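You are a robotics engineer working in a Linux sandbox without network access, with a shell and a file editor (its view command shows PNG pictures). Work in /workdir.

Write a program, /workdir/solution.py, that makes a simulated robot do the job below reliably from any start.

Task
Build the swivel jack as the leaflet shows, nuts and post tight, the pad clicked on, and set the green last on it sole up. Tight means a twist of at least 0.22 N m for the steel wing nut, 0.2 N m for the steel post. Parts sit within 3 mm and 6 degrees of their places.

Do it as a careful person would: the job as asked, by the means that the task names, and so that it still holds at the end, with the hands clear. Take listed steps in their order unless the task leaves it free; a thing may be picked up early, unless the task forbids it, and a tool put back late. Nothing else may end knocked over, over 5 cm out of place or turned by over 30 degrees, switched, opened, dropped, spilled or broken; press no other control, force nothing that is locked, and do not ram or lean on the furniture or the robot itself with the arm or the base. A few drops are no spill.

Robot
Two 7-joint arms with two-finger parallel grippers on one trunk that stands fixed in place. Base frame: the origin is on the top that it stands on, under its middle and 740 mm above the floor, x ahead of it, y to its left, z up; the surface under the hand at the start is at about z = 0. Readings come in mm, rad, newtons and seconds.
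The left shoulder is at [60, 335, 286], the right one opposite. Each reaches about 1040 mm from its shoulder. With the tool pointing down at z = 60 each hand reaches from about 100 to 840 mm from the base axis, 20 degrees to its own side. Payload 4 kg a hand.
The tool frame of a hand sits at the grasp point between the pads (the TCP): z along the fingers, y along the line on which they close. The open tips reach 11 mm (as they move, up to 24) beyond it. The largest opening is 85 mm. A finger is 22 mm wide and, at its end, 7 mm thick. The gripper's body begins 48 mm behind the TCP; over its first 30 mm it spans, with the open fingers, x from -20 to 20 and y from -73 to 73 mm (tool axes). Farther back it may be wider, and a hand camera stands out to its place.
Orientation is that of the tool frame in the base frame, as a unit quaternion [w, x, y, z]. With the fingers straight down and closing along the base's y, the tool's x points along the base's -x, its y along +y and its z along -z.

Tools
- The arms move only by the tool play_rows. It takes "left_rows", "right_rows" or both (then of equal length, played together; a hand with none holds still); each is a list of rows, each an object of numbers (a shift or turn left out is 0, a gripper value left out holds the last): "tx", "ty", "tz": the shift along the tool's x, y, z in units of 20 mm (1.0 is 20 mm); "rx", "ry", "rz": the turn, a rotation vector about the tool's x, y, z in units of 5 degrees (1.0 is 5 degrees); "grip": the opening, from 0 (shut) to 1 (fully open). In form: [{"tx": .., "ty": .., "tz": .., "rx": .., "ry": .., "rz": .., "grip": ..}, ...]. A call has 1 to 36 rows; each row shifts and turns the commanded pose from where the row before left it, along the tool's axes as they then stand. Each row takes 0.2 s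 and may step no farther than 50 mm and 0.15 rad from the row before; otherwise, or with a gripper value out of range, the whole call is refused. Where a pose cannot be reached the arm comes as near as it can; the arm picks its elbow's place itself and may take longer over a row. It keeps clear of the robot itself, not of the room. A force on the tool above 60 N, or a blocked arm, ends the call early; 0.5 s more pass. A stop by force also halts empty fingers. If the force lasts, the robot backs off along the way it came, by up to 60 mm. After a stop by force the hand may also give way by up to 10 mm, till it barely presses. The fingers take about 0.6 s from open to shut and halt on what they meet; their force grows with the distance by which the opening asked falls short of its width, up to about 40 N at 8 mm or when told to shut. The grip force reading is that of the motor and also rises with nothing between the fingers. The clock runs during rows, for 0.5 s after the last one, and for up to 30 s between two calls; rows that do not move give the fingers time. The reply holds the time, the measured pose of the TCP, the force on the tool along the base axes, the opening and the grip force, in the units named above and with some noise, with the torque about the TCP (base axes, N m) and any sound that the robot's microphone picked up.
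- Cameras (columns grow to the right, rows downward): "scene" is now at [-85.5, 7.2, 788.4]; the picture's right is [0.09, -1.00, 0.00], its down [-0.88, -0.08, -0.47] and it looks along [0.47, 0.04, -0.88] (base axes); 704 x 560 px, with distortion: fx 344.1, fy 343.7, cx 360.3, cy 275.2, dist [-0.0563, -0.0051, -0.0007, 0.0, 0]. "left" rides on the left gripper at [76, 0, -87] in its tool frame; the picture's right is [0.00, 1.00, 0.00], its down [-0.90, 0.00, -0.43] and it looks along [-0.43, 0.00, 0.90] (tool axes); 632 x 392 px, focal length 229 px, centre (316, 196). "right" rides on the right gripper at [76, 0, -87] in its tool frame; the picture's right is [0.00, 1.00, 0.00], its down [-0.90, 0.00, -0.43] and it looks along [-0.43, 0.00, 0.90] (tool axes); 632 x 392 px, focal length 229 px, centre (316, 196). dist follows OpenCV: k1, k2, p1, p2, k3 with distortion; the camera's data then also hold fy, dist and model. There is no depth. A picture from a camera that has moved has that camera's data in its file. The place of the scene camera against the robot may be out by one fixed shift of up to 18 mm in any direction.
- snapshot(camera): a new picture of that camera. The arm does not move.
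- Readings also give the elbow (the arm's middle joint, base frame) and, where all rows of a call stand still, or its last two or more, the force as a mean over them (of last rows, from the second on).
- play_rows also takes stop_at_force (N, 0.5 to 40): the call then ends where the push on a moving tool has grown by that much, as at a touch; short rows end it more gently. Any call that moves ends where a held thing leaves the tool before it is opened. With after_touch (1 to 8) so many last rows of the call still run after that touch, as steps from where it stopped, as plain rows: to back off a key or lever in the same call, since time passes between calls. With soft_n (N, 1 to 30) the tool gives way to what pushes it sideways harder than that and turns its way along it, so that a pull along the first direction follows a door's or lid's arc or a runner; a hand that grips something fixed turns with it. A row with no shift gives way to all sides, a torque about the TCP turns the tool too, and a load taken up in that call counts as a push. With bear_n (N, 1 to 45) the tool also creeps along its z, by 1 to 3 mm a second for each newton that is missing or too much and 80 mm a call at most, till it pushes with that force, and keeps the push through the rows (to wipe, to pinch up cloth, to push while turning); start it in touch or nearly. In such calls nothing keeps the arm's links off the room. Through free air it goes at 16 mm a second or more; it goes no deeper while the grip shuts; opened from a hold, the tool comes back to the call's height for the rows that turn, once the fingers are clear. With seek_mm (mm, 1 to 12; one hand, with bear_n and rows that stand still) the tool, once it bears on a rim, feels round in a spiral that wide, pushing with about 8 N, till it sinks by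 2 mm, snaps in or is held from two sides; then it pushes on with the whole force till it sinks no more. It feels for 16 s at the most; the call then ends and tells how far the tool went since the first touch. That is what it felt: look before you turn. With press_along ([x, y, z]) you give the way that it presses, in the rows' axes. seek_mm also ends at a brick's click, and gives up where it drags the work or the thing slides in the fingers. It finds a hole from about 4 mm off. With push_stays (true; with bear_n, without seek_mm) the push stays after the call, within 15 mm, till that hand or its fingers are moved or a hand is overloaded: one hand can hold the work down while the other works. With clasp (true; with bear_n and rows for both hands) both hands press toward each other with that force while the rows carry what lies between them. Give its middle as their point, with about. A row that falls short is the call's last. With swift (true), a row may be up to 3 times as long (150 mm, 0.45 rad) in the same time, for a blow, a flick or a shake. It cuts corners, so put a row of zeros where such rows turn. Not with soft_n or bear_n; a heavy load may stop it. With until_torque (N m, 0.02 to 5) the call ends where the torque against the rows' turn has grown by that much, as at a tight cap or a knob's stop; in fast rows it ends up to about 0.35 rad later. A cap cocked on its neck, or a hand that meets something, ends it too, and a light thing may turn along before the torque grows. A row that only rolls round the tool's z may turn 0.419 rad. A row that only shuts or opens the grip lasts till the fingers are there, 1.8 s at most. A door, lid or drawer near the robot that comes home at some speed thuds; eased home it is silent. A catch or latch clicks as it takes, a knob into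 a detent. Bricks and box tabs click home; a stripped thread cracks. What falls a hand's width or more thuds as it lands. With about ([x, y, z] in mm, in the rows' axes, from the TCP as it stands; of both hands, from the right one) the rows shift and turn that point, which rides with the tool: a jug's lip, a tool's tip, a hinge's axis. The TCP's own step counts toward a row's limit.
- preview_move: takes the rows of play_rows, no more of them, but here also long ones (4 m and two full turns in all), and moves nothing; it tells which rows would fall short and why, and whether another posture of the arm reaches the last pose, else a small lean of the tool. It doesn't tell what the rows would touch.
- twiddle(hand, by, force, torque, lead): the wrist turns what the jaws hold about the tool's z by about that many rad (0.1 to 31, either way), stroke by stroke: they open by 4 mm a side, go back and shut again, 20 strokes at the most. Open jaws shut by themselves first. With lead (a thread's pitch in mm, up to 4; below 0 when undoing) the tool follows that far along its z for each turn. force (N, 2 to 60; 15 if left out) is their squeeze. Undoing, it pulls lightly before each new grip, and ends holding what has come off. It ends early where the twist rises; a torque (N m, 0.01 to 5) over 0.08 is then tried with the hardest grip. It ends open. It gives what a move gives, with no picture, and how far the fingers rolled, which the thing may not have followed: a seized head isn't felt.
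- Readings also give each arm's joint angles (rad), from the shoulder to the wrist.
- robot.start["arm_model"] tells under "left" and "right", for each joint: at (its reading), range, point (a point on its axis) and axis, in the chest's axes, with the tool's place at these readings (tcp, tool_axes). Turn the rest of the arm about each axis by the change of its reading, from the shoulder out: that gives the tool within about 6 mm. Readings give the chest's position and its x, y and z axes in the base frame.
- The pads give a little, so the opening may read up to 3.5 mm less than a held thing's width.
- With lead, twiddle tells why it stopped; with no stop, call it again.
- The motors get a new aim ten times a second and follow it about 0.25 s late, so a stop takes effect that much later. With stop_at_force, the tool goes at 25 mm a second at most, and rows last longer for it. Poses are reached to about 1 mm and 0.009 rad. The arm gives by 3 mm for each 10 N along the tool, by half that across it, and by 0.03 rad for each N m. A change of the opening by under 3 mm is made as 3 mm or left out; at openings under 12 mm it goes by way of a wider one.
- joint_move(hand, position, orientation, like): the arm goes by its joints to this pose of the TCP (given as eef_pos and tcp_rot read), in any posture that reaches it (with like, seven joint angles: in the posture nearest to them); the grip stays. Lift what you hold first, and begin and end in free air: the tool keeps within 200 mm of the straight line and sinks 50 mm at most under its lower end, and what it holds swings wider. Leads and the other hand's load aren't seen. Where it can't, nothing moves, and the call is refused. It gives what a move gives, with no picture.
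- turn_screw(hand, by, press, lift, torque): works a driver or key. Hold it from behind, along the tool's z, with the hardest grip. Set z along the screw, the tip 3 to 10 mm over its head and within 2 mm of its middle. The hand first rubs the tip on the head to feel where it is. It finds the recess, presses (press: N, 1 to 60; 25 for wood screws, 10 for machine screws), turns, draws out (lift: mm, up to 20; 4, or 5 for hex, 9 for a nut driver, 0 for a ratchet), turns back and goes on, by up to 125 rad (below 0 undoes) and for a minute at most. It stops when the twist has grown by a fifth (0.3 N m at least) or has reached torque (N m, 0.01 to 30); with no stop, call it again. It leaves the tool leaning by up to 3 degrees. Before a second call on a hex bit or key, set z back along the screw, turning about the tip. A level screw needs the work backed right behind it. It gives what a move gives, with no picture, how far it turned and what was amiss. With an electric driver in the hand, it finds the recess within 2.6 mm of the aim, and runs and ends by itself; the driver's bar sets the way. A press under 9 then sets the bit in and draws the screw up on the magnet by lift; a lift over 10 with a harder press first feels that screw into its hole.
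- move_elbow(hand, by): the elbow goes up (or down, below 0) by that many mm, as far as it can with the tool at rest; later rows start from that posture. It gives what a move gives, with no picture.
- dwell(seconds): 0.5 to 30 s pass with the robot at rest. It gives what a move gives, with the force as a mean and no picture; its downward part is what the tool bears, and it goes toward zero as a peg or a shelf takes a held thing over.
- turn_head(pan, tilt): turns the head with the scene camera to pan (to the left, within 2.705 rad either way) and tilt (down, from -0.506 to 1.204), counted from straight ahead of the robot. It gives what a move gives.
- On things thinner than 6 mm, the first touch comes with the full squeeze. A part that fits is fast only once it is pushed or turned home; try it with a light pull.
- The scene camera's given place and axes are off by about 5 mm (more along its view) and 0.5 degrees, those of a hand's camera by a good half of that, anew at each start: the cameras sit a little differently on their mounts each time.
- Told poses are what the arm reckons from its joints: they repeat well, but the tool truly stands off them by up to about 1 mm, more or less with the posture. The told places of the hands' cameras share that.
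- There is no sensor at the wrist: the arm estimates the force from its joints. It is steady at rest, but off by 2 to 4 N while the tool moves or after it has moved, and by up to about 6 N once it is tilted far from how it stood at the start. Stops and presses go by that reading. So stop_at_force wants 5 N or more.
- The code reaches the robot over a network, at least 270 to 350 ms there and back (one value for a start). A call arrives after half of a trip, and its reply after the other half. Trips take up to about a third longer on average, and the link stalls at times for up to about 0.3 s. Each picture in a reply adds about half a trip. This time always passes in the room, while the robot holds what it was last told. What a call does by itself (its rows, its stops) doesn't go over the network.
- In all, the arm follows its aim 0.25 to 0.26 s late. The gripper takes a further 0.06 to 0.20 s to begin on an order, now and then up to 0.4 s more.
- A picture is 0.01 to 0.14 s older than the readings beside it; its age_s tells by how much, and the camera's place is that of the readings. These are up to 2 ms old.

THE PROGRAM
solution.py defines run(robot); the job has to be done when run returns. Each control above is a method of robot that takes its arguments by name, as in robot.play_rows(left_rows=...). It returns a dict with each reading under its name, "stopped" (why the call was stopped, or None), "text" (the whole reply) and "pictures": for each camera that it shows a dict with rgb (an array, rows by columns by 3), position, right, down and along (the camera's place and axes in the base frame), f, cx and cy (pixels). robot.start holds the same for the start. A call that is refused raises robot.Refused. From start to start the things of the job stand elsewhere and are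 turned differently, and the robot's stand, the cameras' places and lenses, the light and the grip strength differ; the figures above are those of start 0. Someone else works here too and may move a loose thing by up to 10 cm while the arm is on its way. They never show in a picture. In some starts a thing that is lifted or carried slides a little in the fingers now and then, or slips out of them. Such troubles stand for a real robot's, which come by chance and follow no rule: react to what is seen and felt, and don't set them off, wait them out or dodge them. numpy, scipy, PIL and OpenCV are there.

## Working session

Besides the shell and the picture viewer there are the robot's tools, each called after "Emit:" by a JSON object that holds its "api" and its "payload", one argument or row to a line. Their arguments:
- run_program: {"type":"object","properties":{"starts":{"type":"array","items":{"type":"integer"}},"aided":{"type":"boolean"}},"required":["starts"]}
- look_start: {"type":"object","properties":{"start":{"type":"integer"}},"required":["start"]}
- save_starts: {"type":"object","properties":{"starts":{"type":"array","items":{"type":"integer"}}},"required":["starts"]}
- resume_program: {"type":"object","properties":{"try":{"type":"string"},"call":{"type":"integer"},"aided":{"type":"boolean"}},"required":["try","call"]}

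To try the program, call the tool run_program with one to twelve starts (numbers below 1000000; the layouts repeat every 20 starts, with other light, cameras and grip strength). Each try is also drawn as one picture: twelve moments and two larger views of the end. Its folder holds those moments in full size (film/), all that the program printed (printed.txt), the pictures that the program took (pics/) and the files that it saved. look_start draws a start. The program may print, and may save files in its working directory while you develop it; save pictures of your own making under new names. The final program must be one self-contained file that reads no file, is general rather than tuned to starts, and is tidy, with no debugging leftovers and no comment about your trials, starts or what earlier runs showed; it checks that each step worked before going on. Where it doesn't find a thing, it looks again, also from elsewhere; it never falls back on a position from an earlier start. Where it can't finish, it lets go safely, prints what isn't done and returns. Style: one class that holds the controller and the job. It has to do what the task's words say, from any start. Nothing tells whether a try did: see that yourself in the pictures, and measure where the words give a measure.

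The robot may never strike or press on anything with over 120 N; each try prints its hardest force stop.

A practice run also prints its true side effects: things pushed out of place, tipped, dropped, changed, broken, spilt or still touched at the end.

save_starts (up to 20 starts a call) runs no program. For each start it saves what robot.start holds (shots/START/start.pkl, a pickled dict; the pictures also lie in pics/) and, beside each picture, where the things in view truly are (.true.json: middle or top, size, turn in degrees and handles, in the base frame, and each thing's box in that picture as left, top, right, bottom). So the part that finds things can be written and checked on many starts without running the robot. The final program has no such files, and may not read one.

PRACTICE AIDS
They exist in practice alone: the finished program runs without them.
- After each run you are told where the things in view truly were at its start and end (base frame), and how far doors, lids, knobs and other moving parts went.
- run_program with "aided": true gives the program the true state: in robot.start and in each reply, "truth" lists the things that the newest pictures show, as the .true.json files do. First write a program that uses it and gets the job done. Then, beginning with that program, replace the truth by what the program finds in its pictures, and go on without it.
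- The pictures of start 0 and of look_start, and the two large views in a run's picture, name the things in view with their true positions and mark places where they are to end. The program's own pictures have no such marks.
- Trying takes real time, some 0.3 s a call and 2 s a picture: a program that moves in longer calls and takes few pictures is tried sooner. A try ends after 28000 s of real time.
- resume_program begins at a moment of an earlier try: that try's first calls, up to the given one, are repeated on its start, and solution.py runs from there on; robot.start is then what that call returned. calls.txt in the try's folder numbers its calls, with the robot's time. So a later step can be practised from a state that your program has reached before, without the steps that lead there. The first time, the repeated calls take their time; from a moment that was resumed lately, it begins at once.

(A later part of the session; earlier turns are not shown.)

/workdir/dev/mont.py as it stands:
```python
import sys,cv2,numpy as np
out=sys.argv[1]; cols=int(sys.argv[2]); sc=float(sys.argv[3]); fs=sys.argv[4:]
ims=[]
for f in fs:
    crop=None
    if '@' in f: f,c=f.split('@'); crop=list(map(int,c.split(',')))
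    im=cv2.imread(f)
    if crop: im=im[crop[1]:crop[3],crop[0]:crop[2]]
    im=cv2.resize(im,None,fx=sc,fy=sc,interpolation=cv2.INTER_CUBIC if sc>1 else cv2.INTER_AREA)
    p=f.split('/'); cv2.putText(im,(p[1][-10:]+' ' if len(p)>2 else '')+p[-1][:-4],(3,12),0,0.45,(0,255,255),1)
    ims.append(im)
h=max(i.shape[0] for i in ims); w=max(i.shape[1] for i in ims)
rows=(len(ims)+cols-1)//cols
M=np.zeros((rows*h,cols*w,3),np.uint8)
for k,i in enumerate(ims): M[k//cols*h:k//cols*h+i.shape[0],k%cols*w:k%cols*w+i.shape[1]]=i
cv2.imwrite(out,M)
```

View /workdir/view/a.png

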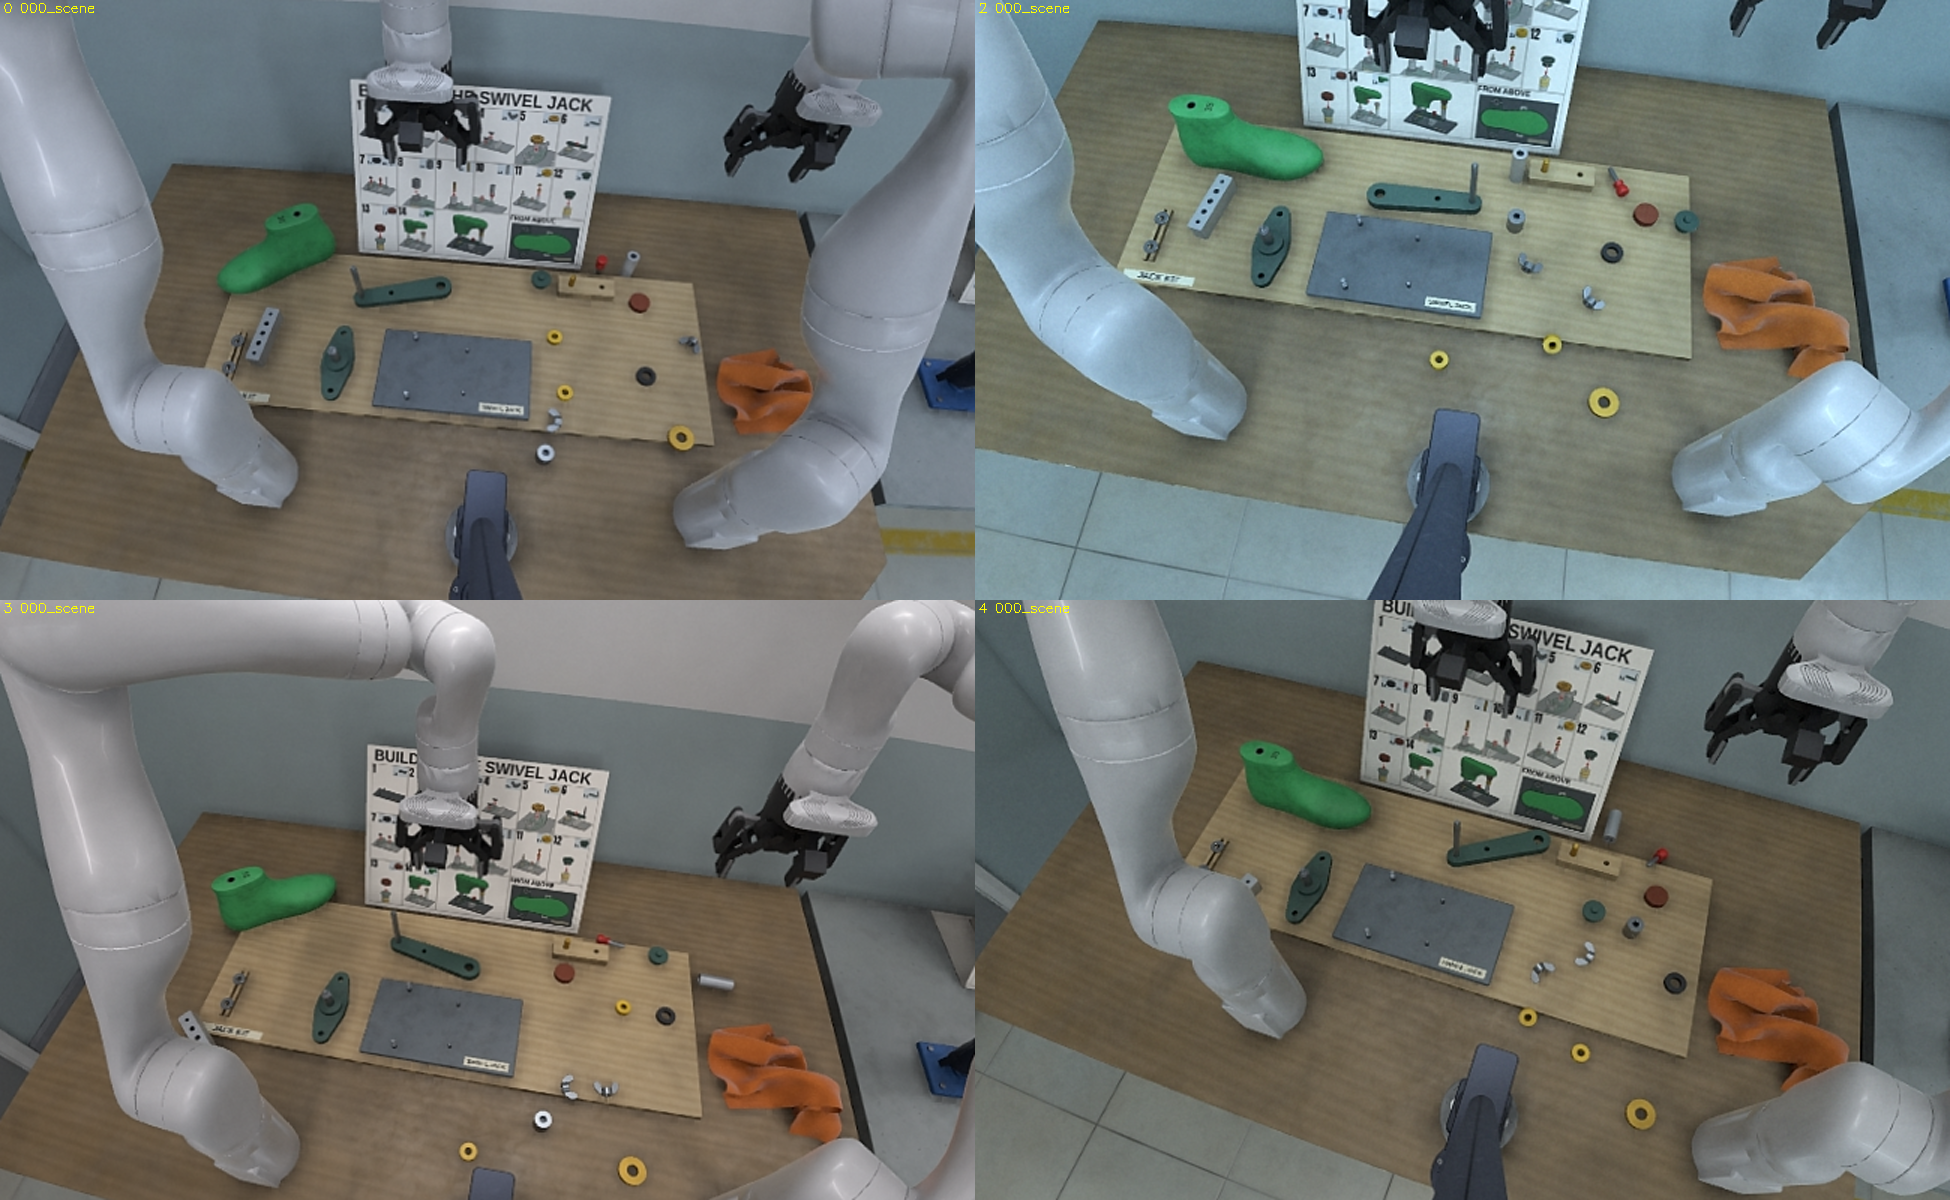

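```bash
cd /workdir; cat > dev/cam.py <<'E'
import json,numpy as np,cv2
def load(p):
    c=json.load(open(p+'.json')); c={k:(np.array(v) if isinstance(v,list) else v) for k,v in c.items()}
    c['rgb']=cv2.imread(p+'.png')[:,:,::-1].copy(); return c
def ray(c,u,v):
    K=np.array([[c['f'],0,c['cx']],[0,c.get('fy',c['f']),c['cy']],[0,0,1]])
    p=cv2.undistortPoints(np.array([[[u,v]]],float),K,np.array(c.get('dist',np.zeros(5)),float))[0,0]
    d=c['right']*p[0]+c['down']*p[1]+c['along']; return d/np.linalg.norm(d)
def onz(c,u,v,z):
    d=ray(c,u,v); return c['position']+d*(z-c['position'][2])/d[2]
def tri(obs):
    A=np.zeros((3,3));b=np.zeros(3)
    for c,u,v in obs:
        d=ray(c,u,v);M=np.eye(3)-np.outer(d,d);A+=M;b+=M@c['position']
    return np.linalg.solve(A,b)
E
python3 -c "
import sys;sys.path.append('dev')
from cam import *
s=load('shots/0/pics/000_scene');l=load('shots/0/pics/000_left');r=load('shots/0/pics/000_right')
print(onz(s,443,228,0),onz(s,289,217,0),onz(l,152,165,0),onz(l,408,165,0),onz(r,446,148,0))
a=onz(s,443,228,0)
for u,v in [(459,114),(283,103)]:
  d=ray(s,u,v); print([ (s['position']+d*t).round() for t in (800,850,900,950)])
"
```

```text
[ 509.98289482 -170.63216719    0.        ] [507.08366794 269.50788742   0.        ] [ 489.28412362 -166.51438095    0.        ] [491.01505296 278.24980447   0.        ] [ 501.27127669 -143.72568902    0.        ]
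[array([ 555., -137.,  332.]), array([ 595., -146.,  303.]), array([ 635., -155.,  274.]), array([ 675., -164.,  246.])]
[array([541., 227., 342.]), array([580., 241., 314.]), array([619., 255., 286.]), array([658., 268., 259.])]
```

```bash
cd /workdir; python3 -c "
import sys;sys.path.append('dev')
from cam import *
s=load('shots/0/pics/000_scene');l=load('shots/0/pics/000_left');r=load('shots/0/pics/000_right')
print(tri([(r,549,243),(l,157,256)]),tri([(r,549,243),(s,422,166)]),tri([(r,588,337),(s,426,128)]),tri([(r,446,148),(l,152,165)]))
"
cat > dev/base.py <<'E'
import numpy as np, cv2, json, pickle, time
from scipy.spatial.transform import Rotation as Rot

def frame(z, x):
    z=np.array(z,float); z/=np.linalg.norm(z); x=np.array(x,float); x-=z*(x@z); x/=np.linalg.norm(x)
    return np.column_stack([x,np.cross(z,x),z])
def down(yaw=0):
    a=np.radians(yaw); return frame([0,0,-1],[-np.cos(a),-np.sin(a),0])
class B:
    def __init__(s,robot):
        s.r=robot; s.o=robot.start; s.n=0
    def pose(s,h):
        q=s.o[h+'_tcp_rot']; return np.array(s.o[h+'_eef_pos'],float),Rot.from_quat([q[1],q[2],q[3],q[0]]).as_matrix()
    def rows(s,p0,R0,p1,R1,step=40,rstep=0.14):
        w=Rot.from_matrix(R0.T@R1).as_rotvec()
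        n=max(1,int(np.ceil(max(np.linalg.norm(p1-p0)/step,np.linalg.norm(w)/rstep))))
        out=[];R=R0
        for i in range(n):
            t=R.T@(p1-p0)/n/20; r=w/n/np.radians(5)
            out.append(dict(tx=t[0],ty=t[1],tz=t[2],rx=r[0],ry=r[1],rz=r[2])); R=R@Rot.from_rotvec(w/n).as_matrix()
        return [{k:float(v) for k,v in d.items()} for d in out]
    def go(s,h,p,R=None,grip=None,step=40,rstep=0.14,**kw):
        p0,R0=s.pose(h); R=R0 if R is None else R; p=np.array(p,float)
        rows=s.rows(p0,R0,p,R,step,rstep)
        if grip is not None: rows[0]['grip']=grip/85
        for i in range(0,len(rows),36):
            s.o=s.r.play_rows(**{h+'_rows':rows[i:i+36]},**kw)
            if s.o['stopped']: break
        p1,R1=s.pose(h)
        print(h,'go',p.round(1),'err',(p1-p).round(1),np.degrees(Rot.from_matrix(R1@R.T).as_rotvec()).round(2),s.o['stopped'],'t',s.o['time_s'],list(s.o.get('pictures',{})))
        return s.o
    def snap(s,c):
        s.o=s.r.snapshot(camera=c); return s.o['pictures'][c]
E
cat dev/base.py > solution.py; cat >> solution.py <<'E'
def run(robot):
    b=B(robot)
    print([m for m in dir(robot) if not m.startswith('_')])
    o=b.go('left',[380,150,280]); print(o['text']); print(list(o))
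    n=np.array([0.85,0,-0.53])
    R=frame(n,[0,-1,0])
    c=np.array([575,0,130.])
    o=b.go('left',c-n*120+[0,250,0],R); b.snap('left'); print(b.o['text'])
    for y in (250,150,50,-50):
        b.go('left',c-n*70+[0,y,0],R); b.snap('left')
    b.snap('scene')
E
```

```text
[568.97708155 -87.42209671 151.39597787] [575.68042939 -86.6618078  157.26012568] [636.35253808 -85.195148   225.78045405] [ 490.51762163 -154.7142736    17.00756099]
```

Emit:
{"api": "run_program", "payload": {
  "starts": [0],
  "aided": true
}}

```text
start 0: the program crashed; ended at 5 s after 3 calls; force stops 0; side effects: none; picture: runs/003_start0/film.png
truly, at the start (base frame, mm): spindle foot middle [253.0, 258.0, 40.0], turned -90.0 degrees; steel washer middle [223.0, 435.0, 22.0], turned -90.0 degrees; steel washer middle [273.0, 435.0, 22.0], turned -90.0 degrees; index block middle [284.0, 389.0, 25.0], turned 85.0 degrees; brass bearing ring middle [174.0, -301.0, 16.0], turned -48.0 degrees; swivel arm middle [398.0, 169.0, 63.0], turned 105.0 degrees; black collar middle [276.0, -253.0, 16.0], turned 170.0 degrees; brass last pin middle [438.0, -127.0, 33.0], turned -90.0 degrees; red index pin middle [484.0, -180.0, 26.0], turned 165.0 degrees; long toe sleeve middle [491.0, -234.0, 29.0], turned 31.0 degrees; yellow spacer middle [233.0, -118.0, 17.0], turned -162.0 degrees; yellow spacer middle [334.0, -100.0, 17.0], turned -7.0 degrees; toe saddle middle [447.0, -74.0, 23.0], turned -14.0 degrees; green last middle [441.0, 410.0, 66.0], turned 121.0 degrees; steel wing nut middle [184.0, -101.0, 21.0], turned 176.0 degrees; steel wing nut middle [342.0, -334.0, 21.0], turned -126.0 degrees
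truly, at the end (base frame, mm): spindle foot middle [253.0, 258.0, 40.0], turned -90.0 degrees; steel washer middle [223.0, 435.0, 22.0], turned -90.0 degrees; steel washer middle [273.0, 435.0, 22.0], turned -90.0 degrees; index block middle [284.0, 389.0, 25.0], turned 85.0 degrees; brass bearing ring middle [174.0, -301.0, 16.0], turned -48.0 degrees; swivel arm middle [398.0, 169.0, 63.0], turned 105.0 degrees; black collar middle [276.0, -253.0, 16.0], turned 170.0 degrees; brass last pin middle [438.0, -127.0, 33.0], turned -90.0 degrees; red index pin middle [484.0, -180.0, 26.0], turned 165.0 degrees; long toe sleeve middle [491.0, -234.0, 29.0], turned 31.0 degrees; yellow spacer middle [233.0, -118.0, 17.0], turned -162.0 degrees; yellow spacer middle [334.0, -100.0, 17.0], turned -7.0 degrees; toe saddle middle [447.0, -74.0, 23.0], turned -14.0 degrees; green last middle [441.0, 410.0, 66.0], turned 121.0 degrees; steel wing nut middle [184.0, -101.0, 21.0], turned 176.0 degrees; steel wing nut middle [342.0, -334.0, 21.0], turned -126.0 degrees
['Refused', 'start']
left go [380. 150. 280.] err [-0.1  0.5 -0.2] [-0.11 -0.23  0.  ] None t 1.1 []
time_s: 1.1
left_eef_pos: [379.9, 150.5, 279.8]
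left_tcp_rot: [0.002, 0.001, 1.0, -0.002]
left_wrist_force: [0.3, 0.9, -0.4]
left_moment: [-0.26, -0.11, 0.09]
left_gripper_width: 85.2
left_grasp_force: 0.1
left_joint angles: [-0.126, 0.251, -0.789, 1.742, 0.188, 1.222, 2.431]
left_elbow: [159.0, 349.7, 695.1]
right_eef_pos: [485.7, -355.6, 282.1]
right_tcp_rot: [0.0, 0.0, 1.0, 0.0]
right_wrist_force: [0.4, -0.3, 0.1]
right_moment: [0.04, 0.06, -0.01]
right_gripper_width: 85.2
right_grasp_force: 0.1
right_joint angles: [0.716, 0.478, 1.19, 1.6, -0.452, 1.37, -2.616]
right_elbow: [216.2, -206.1, 656.0]
left joints allow a turn about the tool's z of: [1.571, -5.76]
chest position: [-0.1, 0.2, 285.6]
chest axes: [[1.0, 0.0, 0.0], [0.0, 1.0, 0.0], [0.0, 0.0, 1.0]]
head pan, tilt: [0.096, 1.077]
['stopped', 'text', 'time_s', 'left_eef_pos', 'left_tcp_rot', 'left_wrist_force', 'left_moment', 'left_gripper_width', 'left_grasp_force', 'left_joint angles', 'left_elbow', 'right_eef_pos', 'right_tcp_rot', 'right_wrist_force', 'right_moment', 'right_gripper_width', 'right_grasp_force', 'right_joint angles', 'right_elbow', "left joints allow a turn about the tool's z of", 'chest position', 'chest axes', 'head pan, tilt', 'truth', 'pictures']
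left go [473.  250.  193.6] err [-23.5 -25.2  22.6] [ 11.36  11.87 -20.63] None t 4.3 []
taken
Traceback (most recent call last):
  File "solution.py", line 43, in run
    b.go('left',c-n*70+[0,y,0],R); b.snap('left')
    ~~~~^^^^^^^^^^^^^^^^^^^^^^^^^
  File "solution.py", line 23, in go
    p0,R0=s.pose(h); R=R0 if R is None else R; p=np.array(p,float)
          ~~~~~~^^^
  File "solution.py", line 13, in pose
    q=s.o[h+'_tcp_rot']; return np.array(s.o[h+'_eef_pos'],float),Rot.from_quat([q[1],q[2],q[3],q[0]]).as_matrix()
      ~~~^^^^^^^^^^^^^^
KeyError: 'left_tcp_rot'
```

```bash
cd /workdir; ls runs/003_start0 runs/003_start0/*/; cat runs/003_start0/calls.txt; cat runs/003_start0/pics/*left.json
```

```text
runs/003_start0:
calls.txt
film
film.png
pics
printed.txt
solution.py

runs/003_start0/film/:
00_0s.png
01_0s.png
02_0s.png
03_0s.png
04_0s.png
05_0s.png
06_5s.png
07_5s.png
08_5s.png
09_5s.png
10_5s.png
11_5s.png

runs/003_start0/pics/:
000_left.json
000_left.png
000_right.json
000_right.png
000_scene.json
000_scene.png
003_left.json
003_left.png
1 1.1 s play_rows
2 4.3 s play_rows
3 4.7 s snapshot
{"position": [367.3, 120.1, 382.4], "right": [0.0046, 1.0, -0.0022], "down": [0.9023, -0.0031, 0.4312], "along": [0.4312, -0.004, -0.9023], "f": 229.3, "cx": 316.0, "cy": 196.0, "age_s": 0.112}{"position": [360.5, 168.2, 265.1], "right": [-0.6211, 0.3702, -0.6909], "down": [0.0398, 0.8952, 0.4439], "along": [0.7828, 0.2482, -0.5707], "f": 229.3, "cx": 316.0, "cy": 196.0, "age_s": 0.128}
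```

View /workdir/runs/003_start0/film.png

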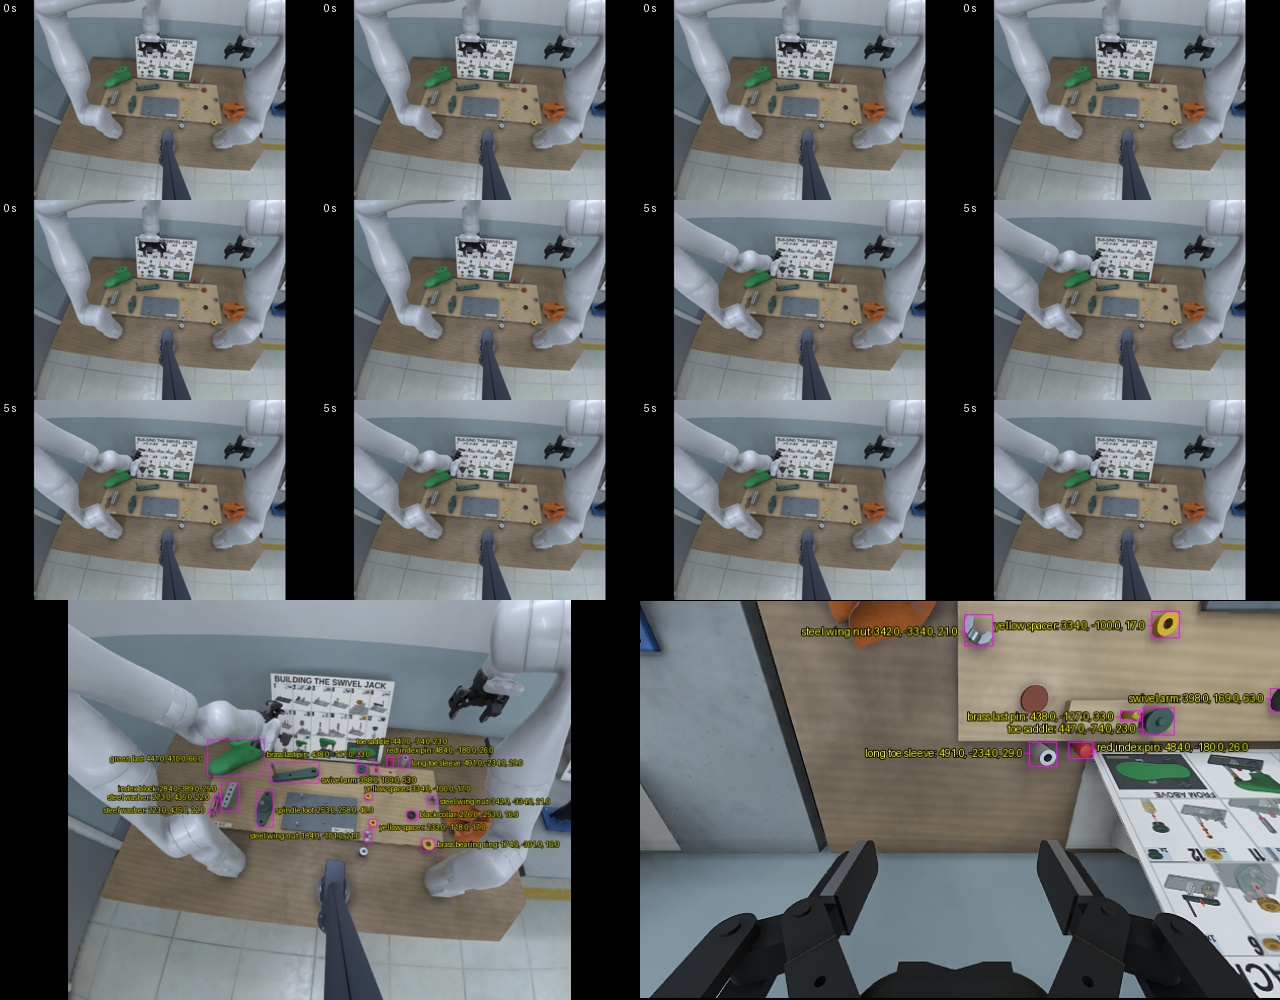

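```bash
cd /workdir; sed -i "s/s.o=s.r.snapshot(camera=c); return s.o\['pictures'\]\[c\]/s.last=s.r.snapshot(camera=c); return s.last['pictures'][c]/" dev/base.py
cat dev/base.py > solution.py; cat >> solution.py <<'E'
def run(robot):
    b=B(robot)
    o=b.go('left',[380,150,280])
    n=np.array([0.82,0,-0.57])
    c=np.array([565,0,140.])
    for sx in (-1,1):
        R=frame(n,[0,sx,0])
        p0,R0=b.pose('left')
        o=robot.preview_move(left_rows=b.rows(p0,R0,c-n*120+[0,150,0],R)); print(o)
    R=frame(n,[0,-1,0])
    o=b.go('left',c-n*120+[0,150,0],R); print(o['text']); b.snap('left'); print({k:v for k,v in b.last.items() if k!='pictures'})
    o=robot.joint_move(hand='left',position=list(c-n*120+[0,150,0]),orientation=list(np.roll(Rot.from_matrix(R).as_quat(),1))); b.o=o; print(o['text'])
    for y in (290,220,150,80,10,-60):
        b.go('left',c-n*45+[0,y,0],R); b.snap('left')
    b.snap('scene')
E
```

```text
(no output)
```

Emit:
{"api": "run_program", "payload": {
  "starts": [0]
}}

```text
start 0: the program ran to its end; ended at 23 s after 19 calls; force stops 0; side effects: none; picture: runs/004_start0/film.png
truly, at the start (base frame, mm): spindle foot middle [253.0, 258.0, 40.0], turned -90.0 degrees; steel washer middle [223.0, 435.0, 22.0], turned -90.0 degrees; steel washer middle [273.0, 435.0, 22.0], turned -90.0 degrees; index block middle [284.0, 389.0, 25.0], turned 85.0 degrees; brass bearing ring middle [174.0, -301.0, 16.0], turned -48.0 degrees; swivel arm middle [398.0, 169.0, 63.0], turned 105.0 degrees; black collar middle [276.0, -253.0, 16.0], turned 170.0 degrees; brass last pin middle [438.0, -127.0, 33.0], turned -90.0 degrees; red index pin middle [484.0, -180.0, 26.0], turned 165.0 degrees; long toe sleeve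 middle [491.0, -234.0, 29.0], turned 31.0 degrees; yellow spacer middle [233.0, -118.0, 17.0], turned -162.0 degrees; yellow spacer middle [334.0, -100.0, 17.0], turned -7.0 degrees; toe saddle middle [447.0, -74.0, 23.0], turned -14.0 degrees; green last middle [441.0, 410.0, 66.0], turned 121.0 degrees; steel wing nut middle [184.0, -101.0, 21.0], turned 176.0 degrees; steel wing nut middle [342.0, -334.0, 21.0], turned -126.0 degrees
truly, at the end (base frame, mm): spindle foot middle [253.0, 258.0, 40.0], turned -90.0 degrees; steel washer middle [223.0, 435.0, 22.0], turned -90.0 degrees; steel washer middle [273.0, 435.0, 22.0], turned -90.0 degrees; index block middle [284.0, 389.0, 25.0], turned 85.0 degrees; brass bearing ring middle [174.0, -301.0, 16.0], turned -48.0 degrees; swivel arm middle [398.0, 169.0, 63.0], turned 105.0 degrees; black collar middle [276.0, -253.0, 16.0], turned 170.0 degrees; brass last pin middle [438.0, -127.0, 33.0], turned -90.0 degrees; red index pin middle [484.0, -180.0, 26.0], turned 165.0 degrees; long toe sleeve middle [491.0, -234.0, 29.0], turned 31.0 degrees; yellow spacer middle [233.0, -118.0, 17.0], turned -162.0 degrees; yellow spacer middle [334.0, -100.0, 17.0], turned -7.0 degrees; toe saddle middle [447.0, -74.0, 23.0], turned -14.0 degrees; green last middle [441.0, 410.0, 66.0], turned 121.0 degrees; steel wing nut middle [184.0, -101.0, 21.0], turned 176.0 degrees; steel wing nut middle [342.0, -334.0, 21.0], turned -126.0 degrees
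left go [380. 150. 280.] err [-0.6  0.1  0.5] [-0.11 -0.11  0.  ] None t 1.3 []
{'stopped': None, 'text': 'every row is in reach', 'every row is in reach': '', 'pictures': {}}
{'stopped': None, 'text': 'every row is in reach', 'every row is in reach': '', 'pictures': {}}
left go [466.6 150.  208.4] err [ 0.4  0.5 -1.5] [0.   0.25 0.  ] None t 7.7 []
time_s: 7.7
left_eef_pos: [467.0, 150.5, 206.9]
left_tcp_rot: [0.326, -0.627, 0.627, -0.326]
left_wrist_force: [-1.4, 0.1, -0.3]
left_moment: [-0.04, -0.14, 0.25]
left_gripper_width: 85.2
left_grasp_force: 0.0
left_joint angles: [0.367, 0.415, -0.628, 2.473, 1.96, 1.012, -1.091]
left_elbow: [217.0, 276.9, 672.1]
right_eef_pos: [485.7, -355.5, 282.3]
right_tcp_rot: [0.001, 0.0, 1.0, 0.0]
right_wrist_force: [-0.2, 0.0, -0.3]
right_moment: [0.01, -0.02, 0.0]
right_gripper_width: 85.2
right_grasp_force: 0.1
right_joint angles: [0.717, 0.478, 1.19, 1.602, -0.452, 1.37, -2.616]
right_elbow: [215.9, -206.0, 657.0]
left joints allow a turn about the tool's z of: [4.189, -2.094]
chest position: [-0.1, 0.2, 285.6]
chest axes: [[1.0, 0.0, 0.0], [0.0, 1.0, 0.0], [0.0, 0.0, 1.0]]
head pan, tilt: [0.096, 1.077]
{'stopped': None, 'text': 'taken', 'taken': ''}
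time_s: 9.3
left_eef_pos: [466.7, 150.5, 208.2]
left_tcp_rot: [0.328, -0.627, 0.627, -0.326]
left_wrist_force: [-1.0, -1.0, -1.0]
left_moment: [0.09, -0.2, 0.33]
left_gripper_width: 85.2
left_grasp_force: 0.1
left_joint angles: [0.368, 0.41, -0.627, 2.471, 1.957, 1.011, -1.086]
left_elbow: [216.0, 276.9, 673.2]
right_eef_pos: [485.7, -355.6, 282.2]
right_tcp_rot: [0.001, 0.0, 1.0, 0.0]
right_wrist_force: [-0.1, -0.1, -0.2]
right_moment: [0.02, -0.03, -0.01]
right_gripper_width: 85.2
right_grasp_force: 0.1
right_joint angles: [0.717, 0.478, 1.19, 1.602, -0.452, 1.37, -2.616]
right_elbow: [215.9, -206.0, 657.0]
chest position: [-0.1, 0.2, 285.6]
chest axes: [[1.0, 0.0, 0.0], [0.0, 1.0, 0.0], [0.0, 0.0, 1.0]]
head pan, tilt: [0.096, 1.077]
left go [528.1 290.  165.6] err [-37.6 -88.2  27.3] [0.   0.11 0.  ] None t 12.3 []
left go [528.1 220.  165.6] err [0.  0.3 0.4] [-0.04  0.07  0.07] None t 14.1 []
left go [528.1 150.  165.6] err [-0.4 -1.6 -0.3] [0.07 0.11 0.22] None t 15.9 []
left go [528.1  80.  165.6] err [ 0.   0.3 -0.8] [0.07 0.11 0.22] None t 17.7 []
left go [528.1  10.  165.6] err [-0.5  1.2  0.7] [ 0.11 -0.22 -0.22] None t 19.5 []
left go [528.1 -60.  165.6] err [-0.2 -0.4  0.2] [ 0.01 -0.25 -0.36] None t 21.5 []
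```

```bash
cd /workdir; ls runs/004_start0/pics; cat > dev/rect.py <<'E'
import sys;sys.path.append('dev')
from cam import *
import glob
fs=sorted(glob.glob(sys.argv[1]+'/pics/0*_left.png'))[2:]
for f in fs:
    im=cv2.imread(f); im=cv2.rotate(im,cv2.ROTATE_90_COUNTERCLOCKWISE); cv2.imwrite('view/r_'+f[-12:],im)
E
python3 dev/rect.py runs/004_start0; python3 dev/mont.py view/a.png 3 1.5 view/r_*; rm view/r_*
```

```text
000_left.json
000_left.png
000_right.json
000_right.png
000_scene.json
000_scene.png
006_left.json
006_left.png
009_left.json
009_left.png
012_left.json
012_left.png
014_left.json
014_left.png
016_left.json
016_left.png
019_left.json
019_left.png
021_left.json
021_left.png
022_scene.json
022_scene.png
```

View /workdir/view/a.png

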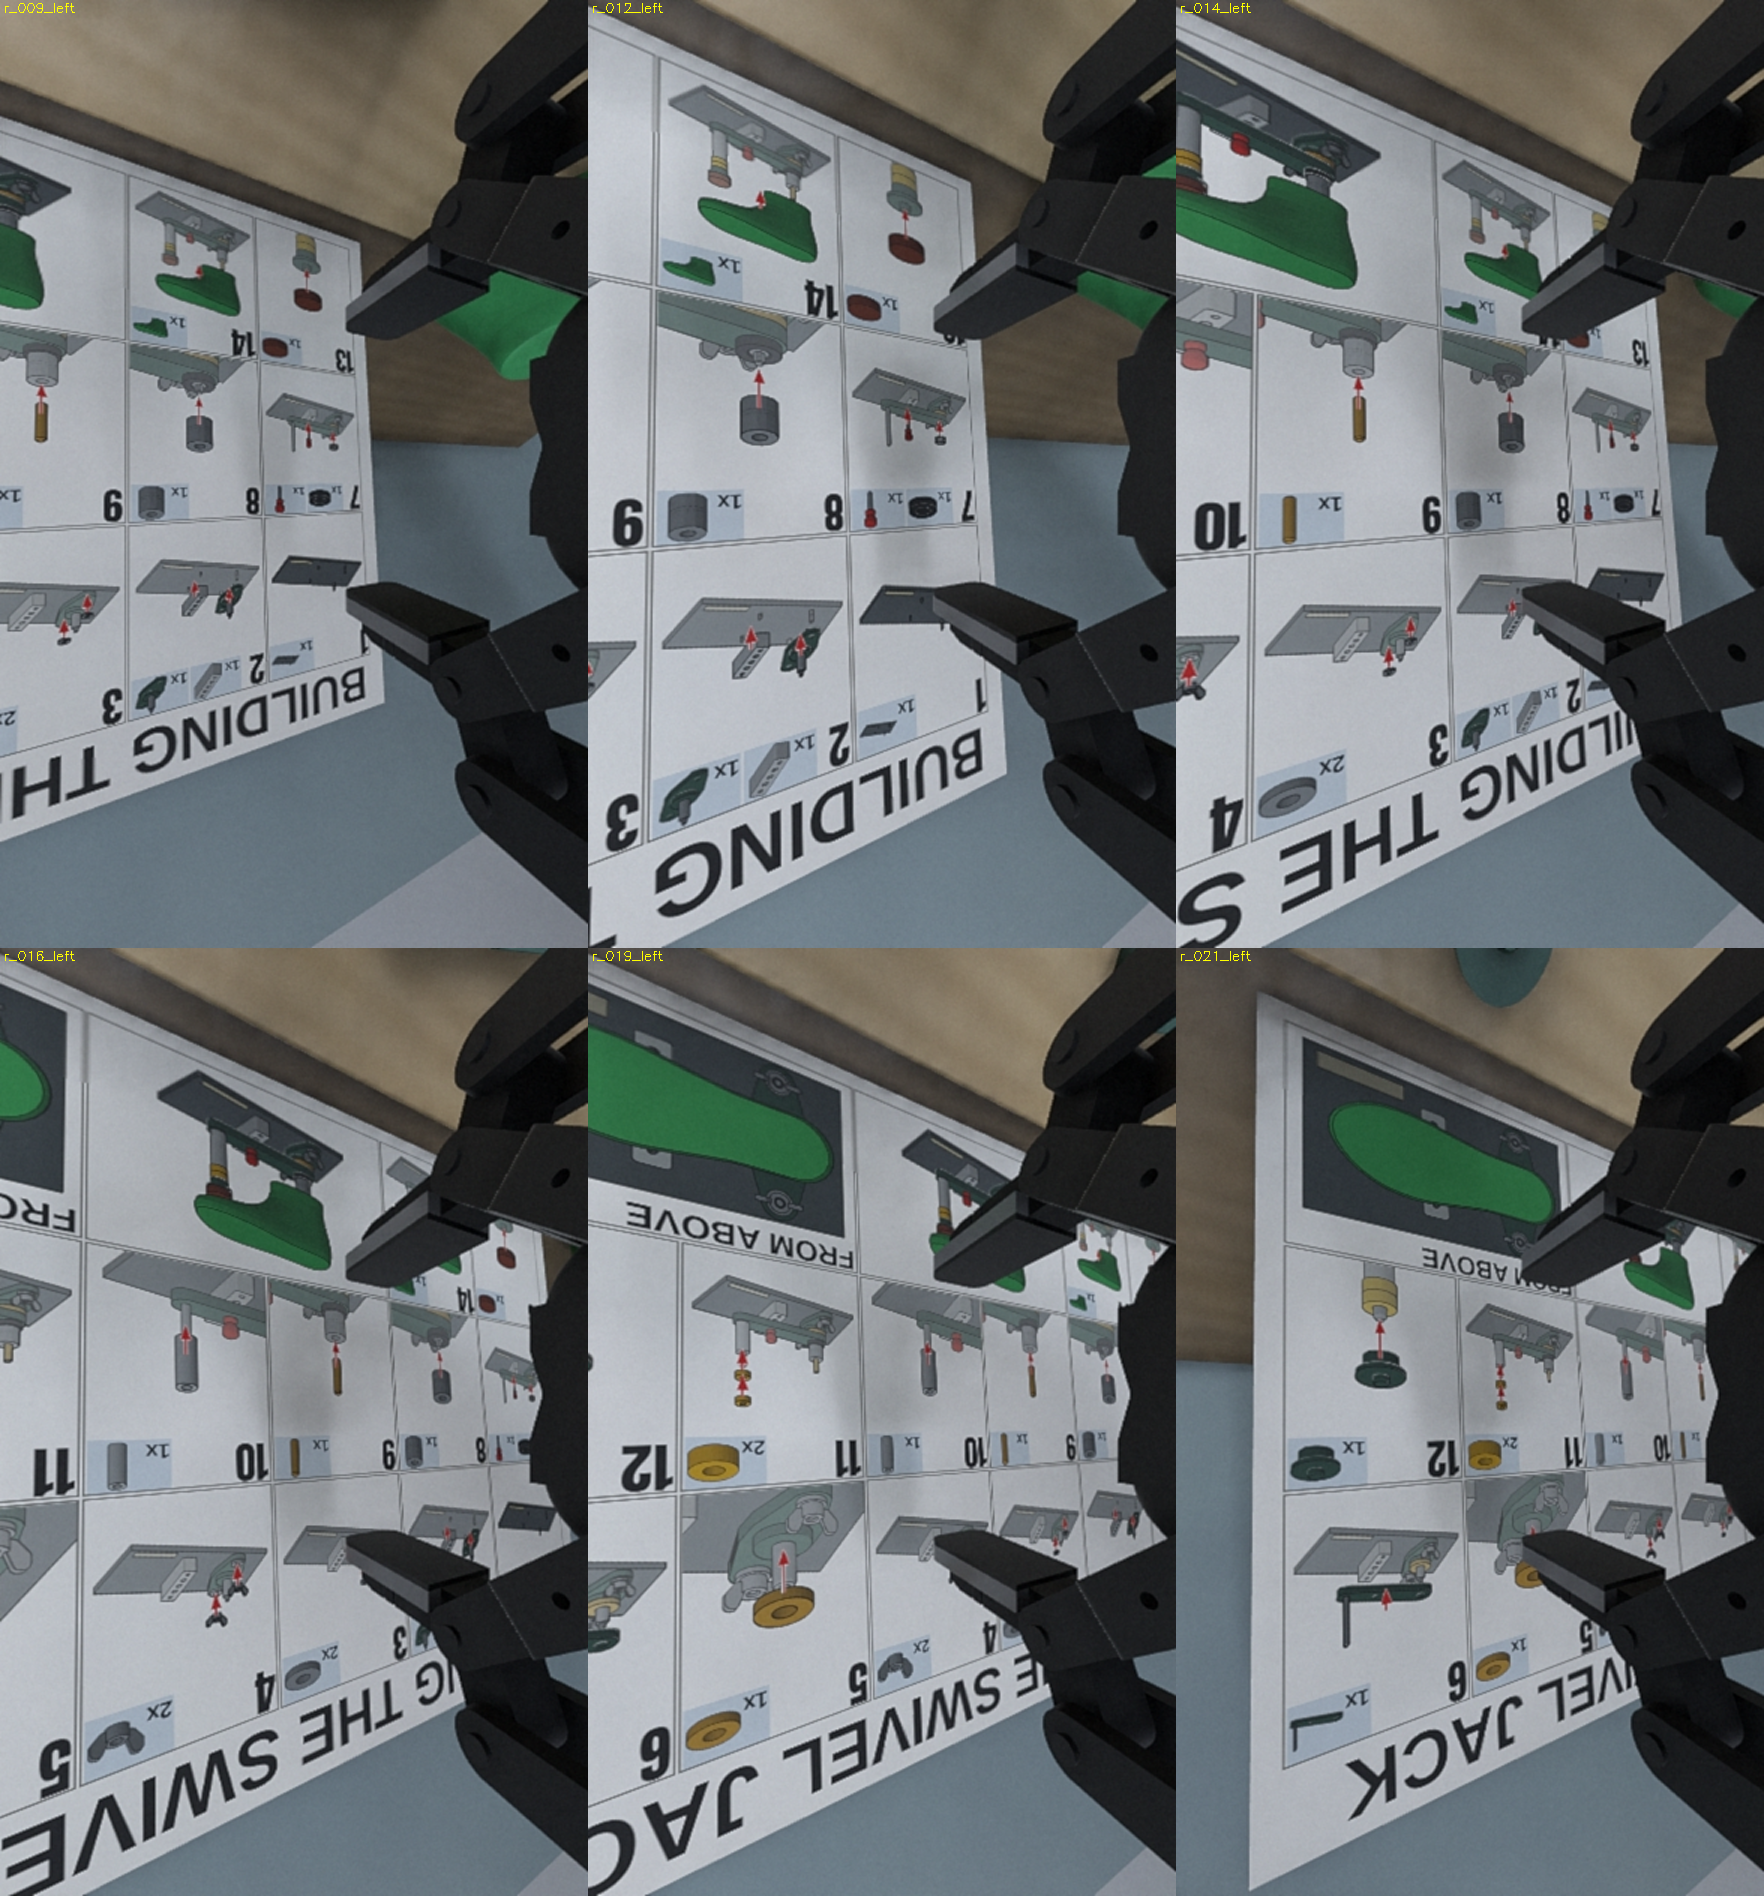

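```bash
cd /workdir; cat > dev/rect.py <<'E'
import sys;sys.path.append('dev')
from cam import *
import glob
from scipy.optimize import least_squares
fs=sorted(glob.glob(sys.argv[1]+'/pics/0*_left.png'))[2:]
C=[load(f[:-4]) for f in fs]
sift=cv2.SIFT_create()
def warp(c,o,n,S=5):
    u=np.array([0,-1.,0]); v=np.cross(n,u); v=v if v[2]<0 else -v
    X,Y=np.meshgrid(np.arange(-240*S,240*S)/S,np.arange(-180*S,170*S)/S)
    P=o+X[...,None]*u+Y[...,None]*v-c['position']
    z=P@c['along']; a=P@c['right']/z*c['f']+c['cx']; b=P@c['down']/z*c['f']+c['cy']
    im=cv2.remap(c['rgb'],a.astype('f4'),b.astype('f4'),cv2.INTER_CUBIC)
    w=np.where((a>0)&(a<631)&(b>3)&(b<225)&(z>0),1/z,0)
    return im,w
pts=[]
for a,b in zip(C[1:],C[2:]):
    m=np.zeros((392,632),np.uint8);m[:225]=255
    ka,da=sift.detectAndCompute(a['rgb'],m);kb,db=sift.detectAndCompute(b['rgb'],m)
    for x,y in cv2.BFMatcher().knnMatch(da,db,k=2):
        if x.distance<.7*y.distance: pts.append(tri([(a,*ka[x.queryIdx].pt),(b,*kb[x.trainIdx].pt)]))
pts=np.array(pts); r=least_squares(lambda p:(pts[:,0]-p[0])*np.cos(p[1])-(pts[:,2]-140)*np.sin(p[1]),[565,.6],loss='cauchy').x;print(r,len(pts))
o=np.array([r[0],55,140]);n=np.array([np.cos(r[1]),0,-np.sin(r[1])])
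W=[warp(c,o,n) for c in C]; k=np.argmax([w for i,w in W],0)
out=np.zeros_like(W[0][0])
for j,(i,w) in enumerate(W): out[k==j]=i[k==j]
out=np.clip(out.astype(float)*1.35,0,255).astype('u1')
cv2.imwrite('view/leaflet.png',out[:,:,::-1])
E
python3 dev/rect.py runs/004_start0
```

```text
[5.66684794e+02 5.22468906e-01] 482
```

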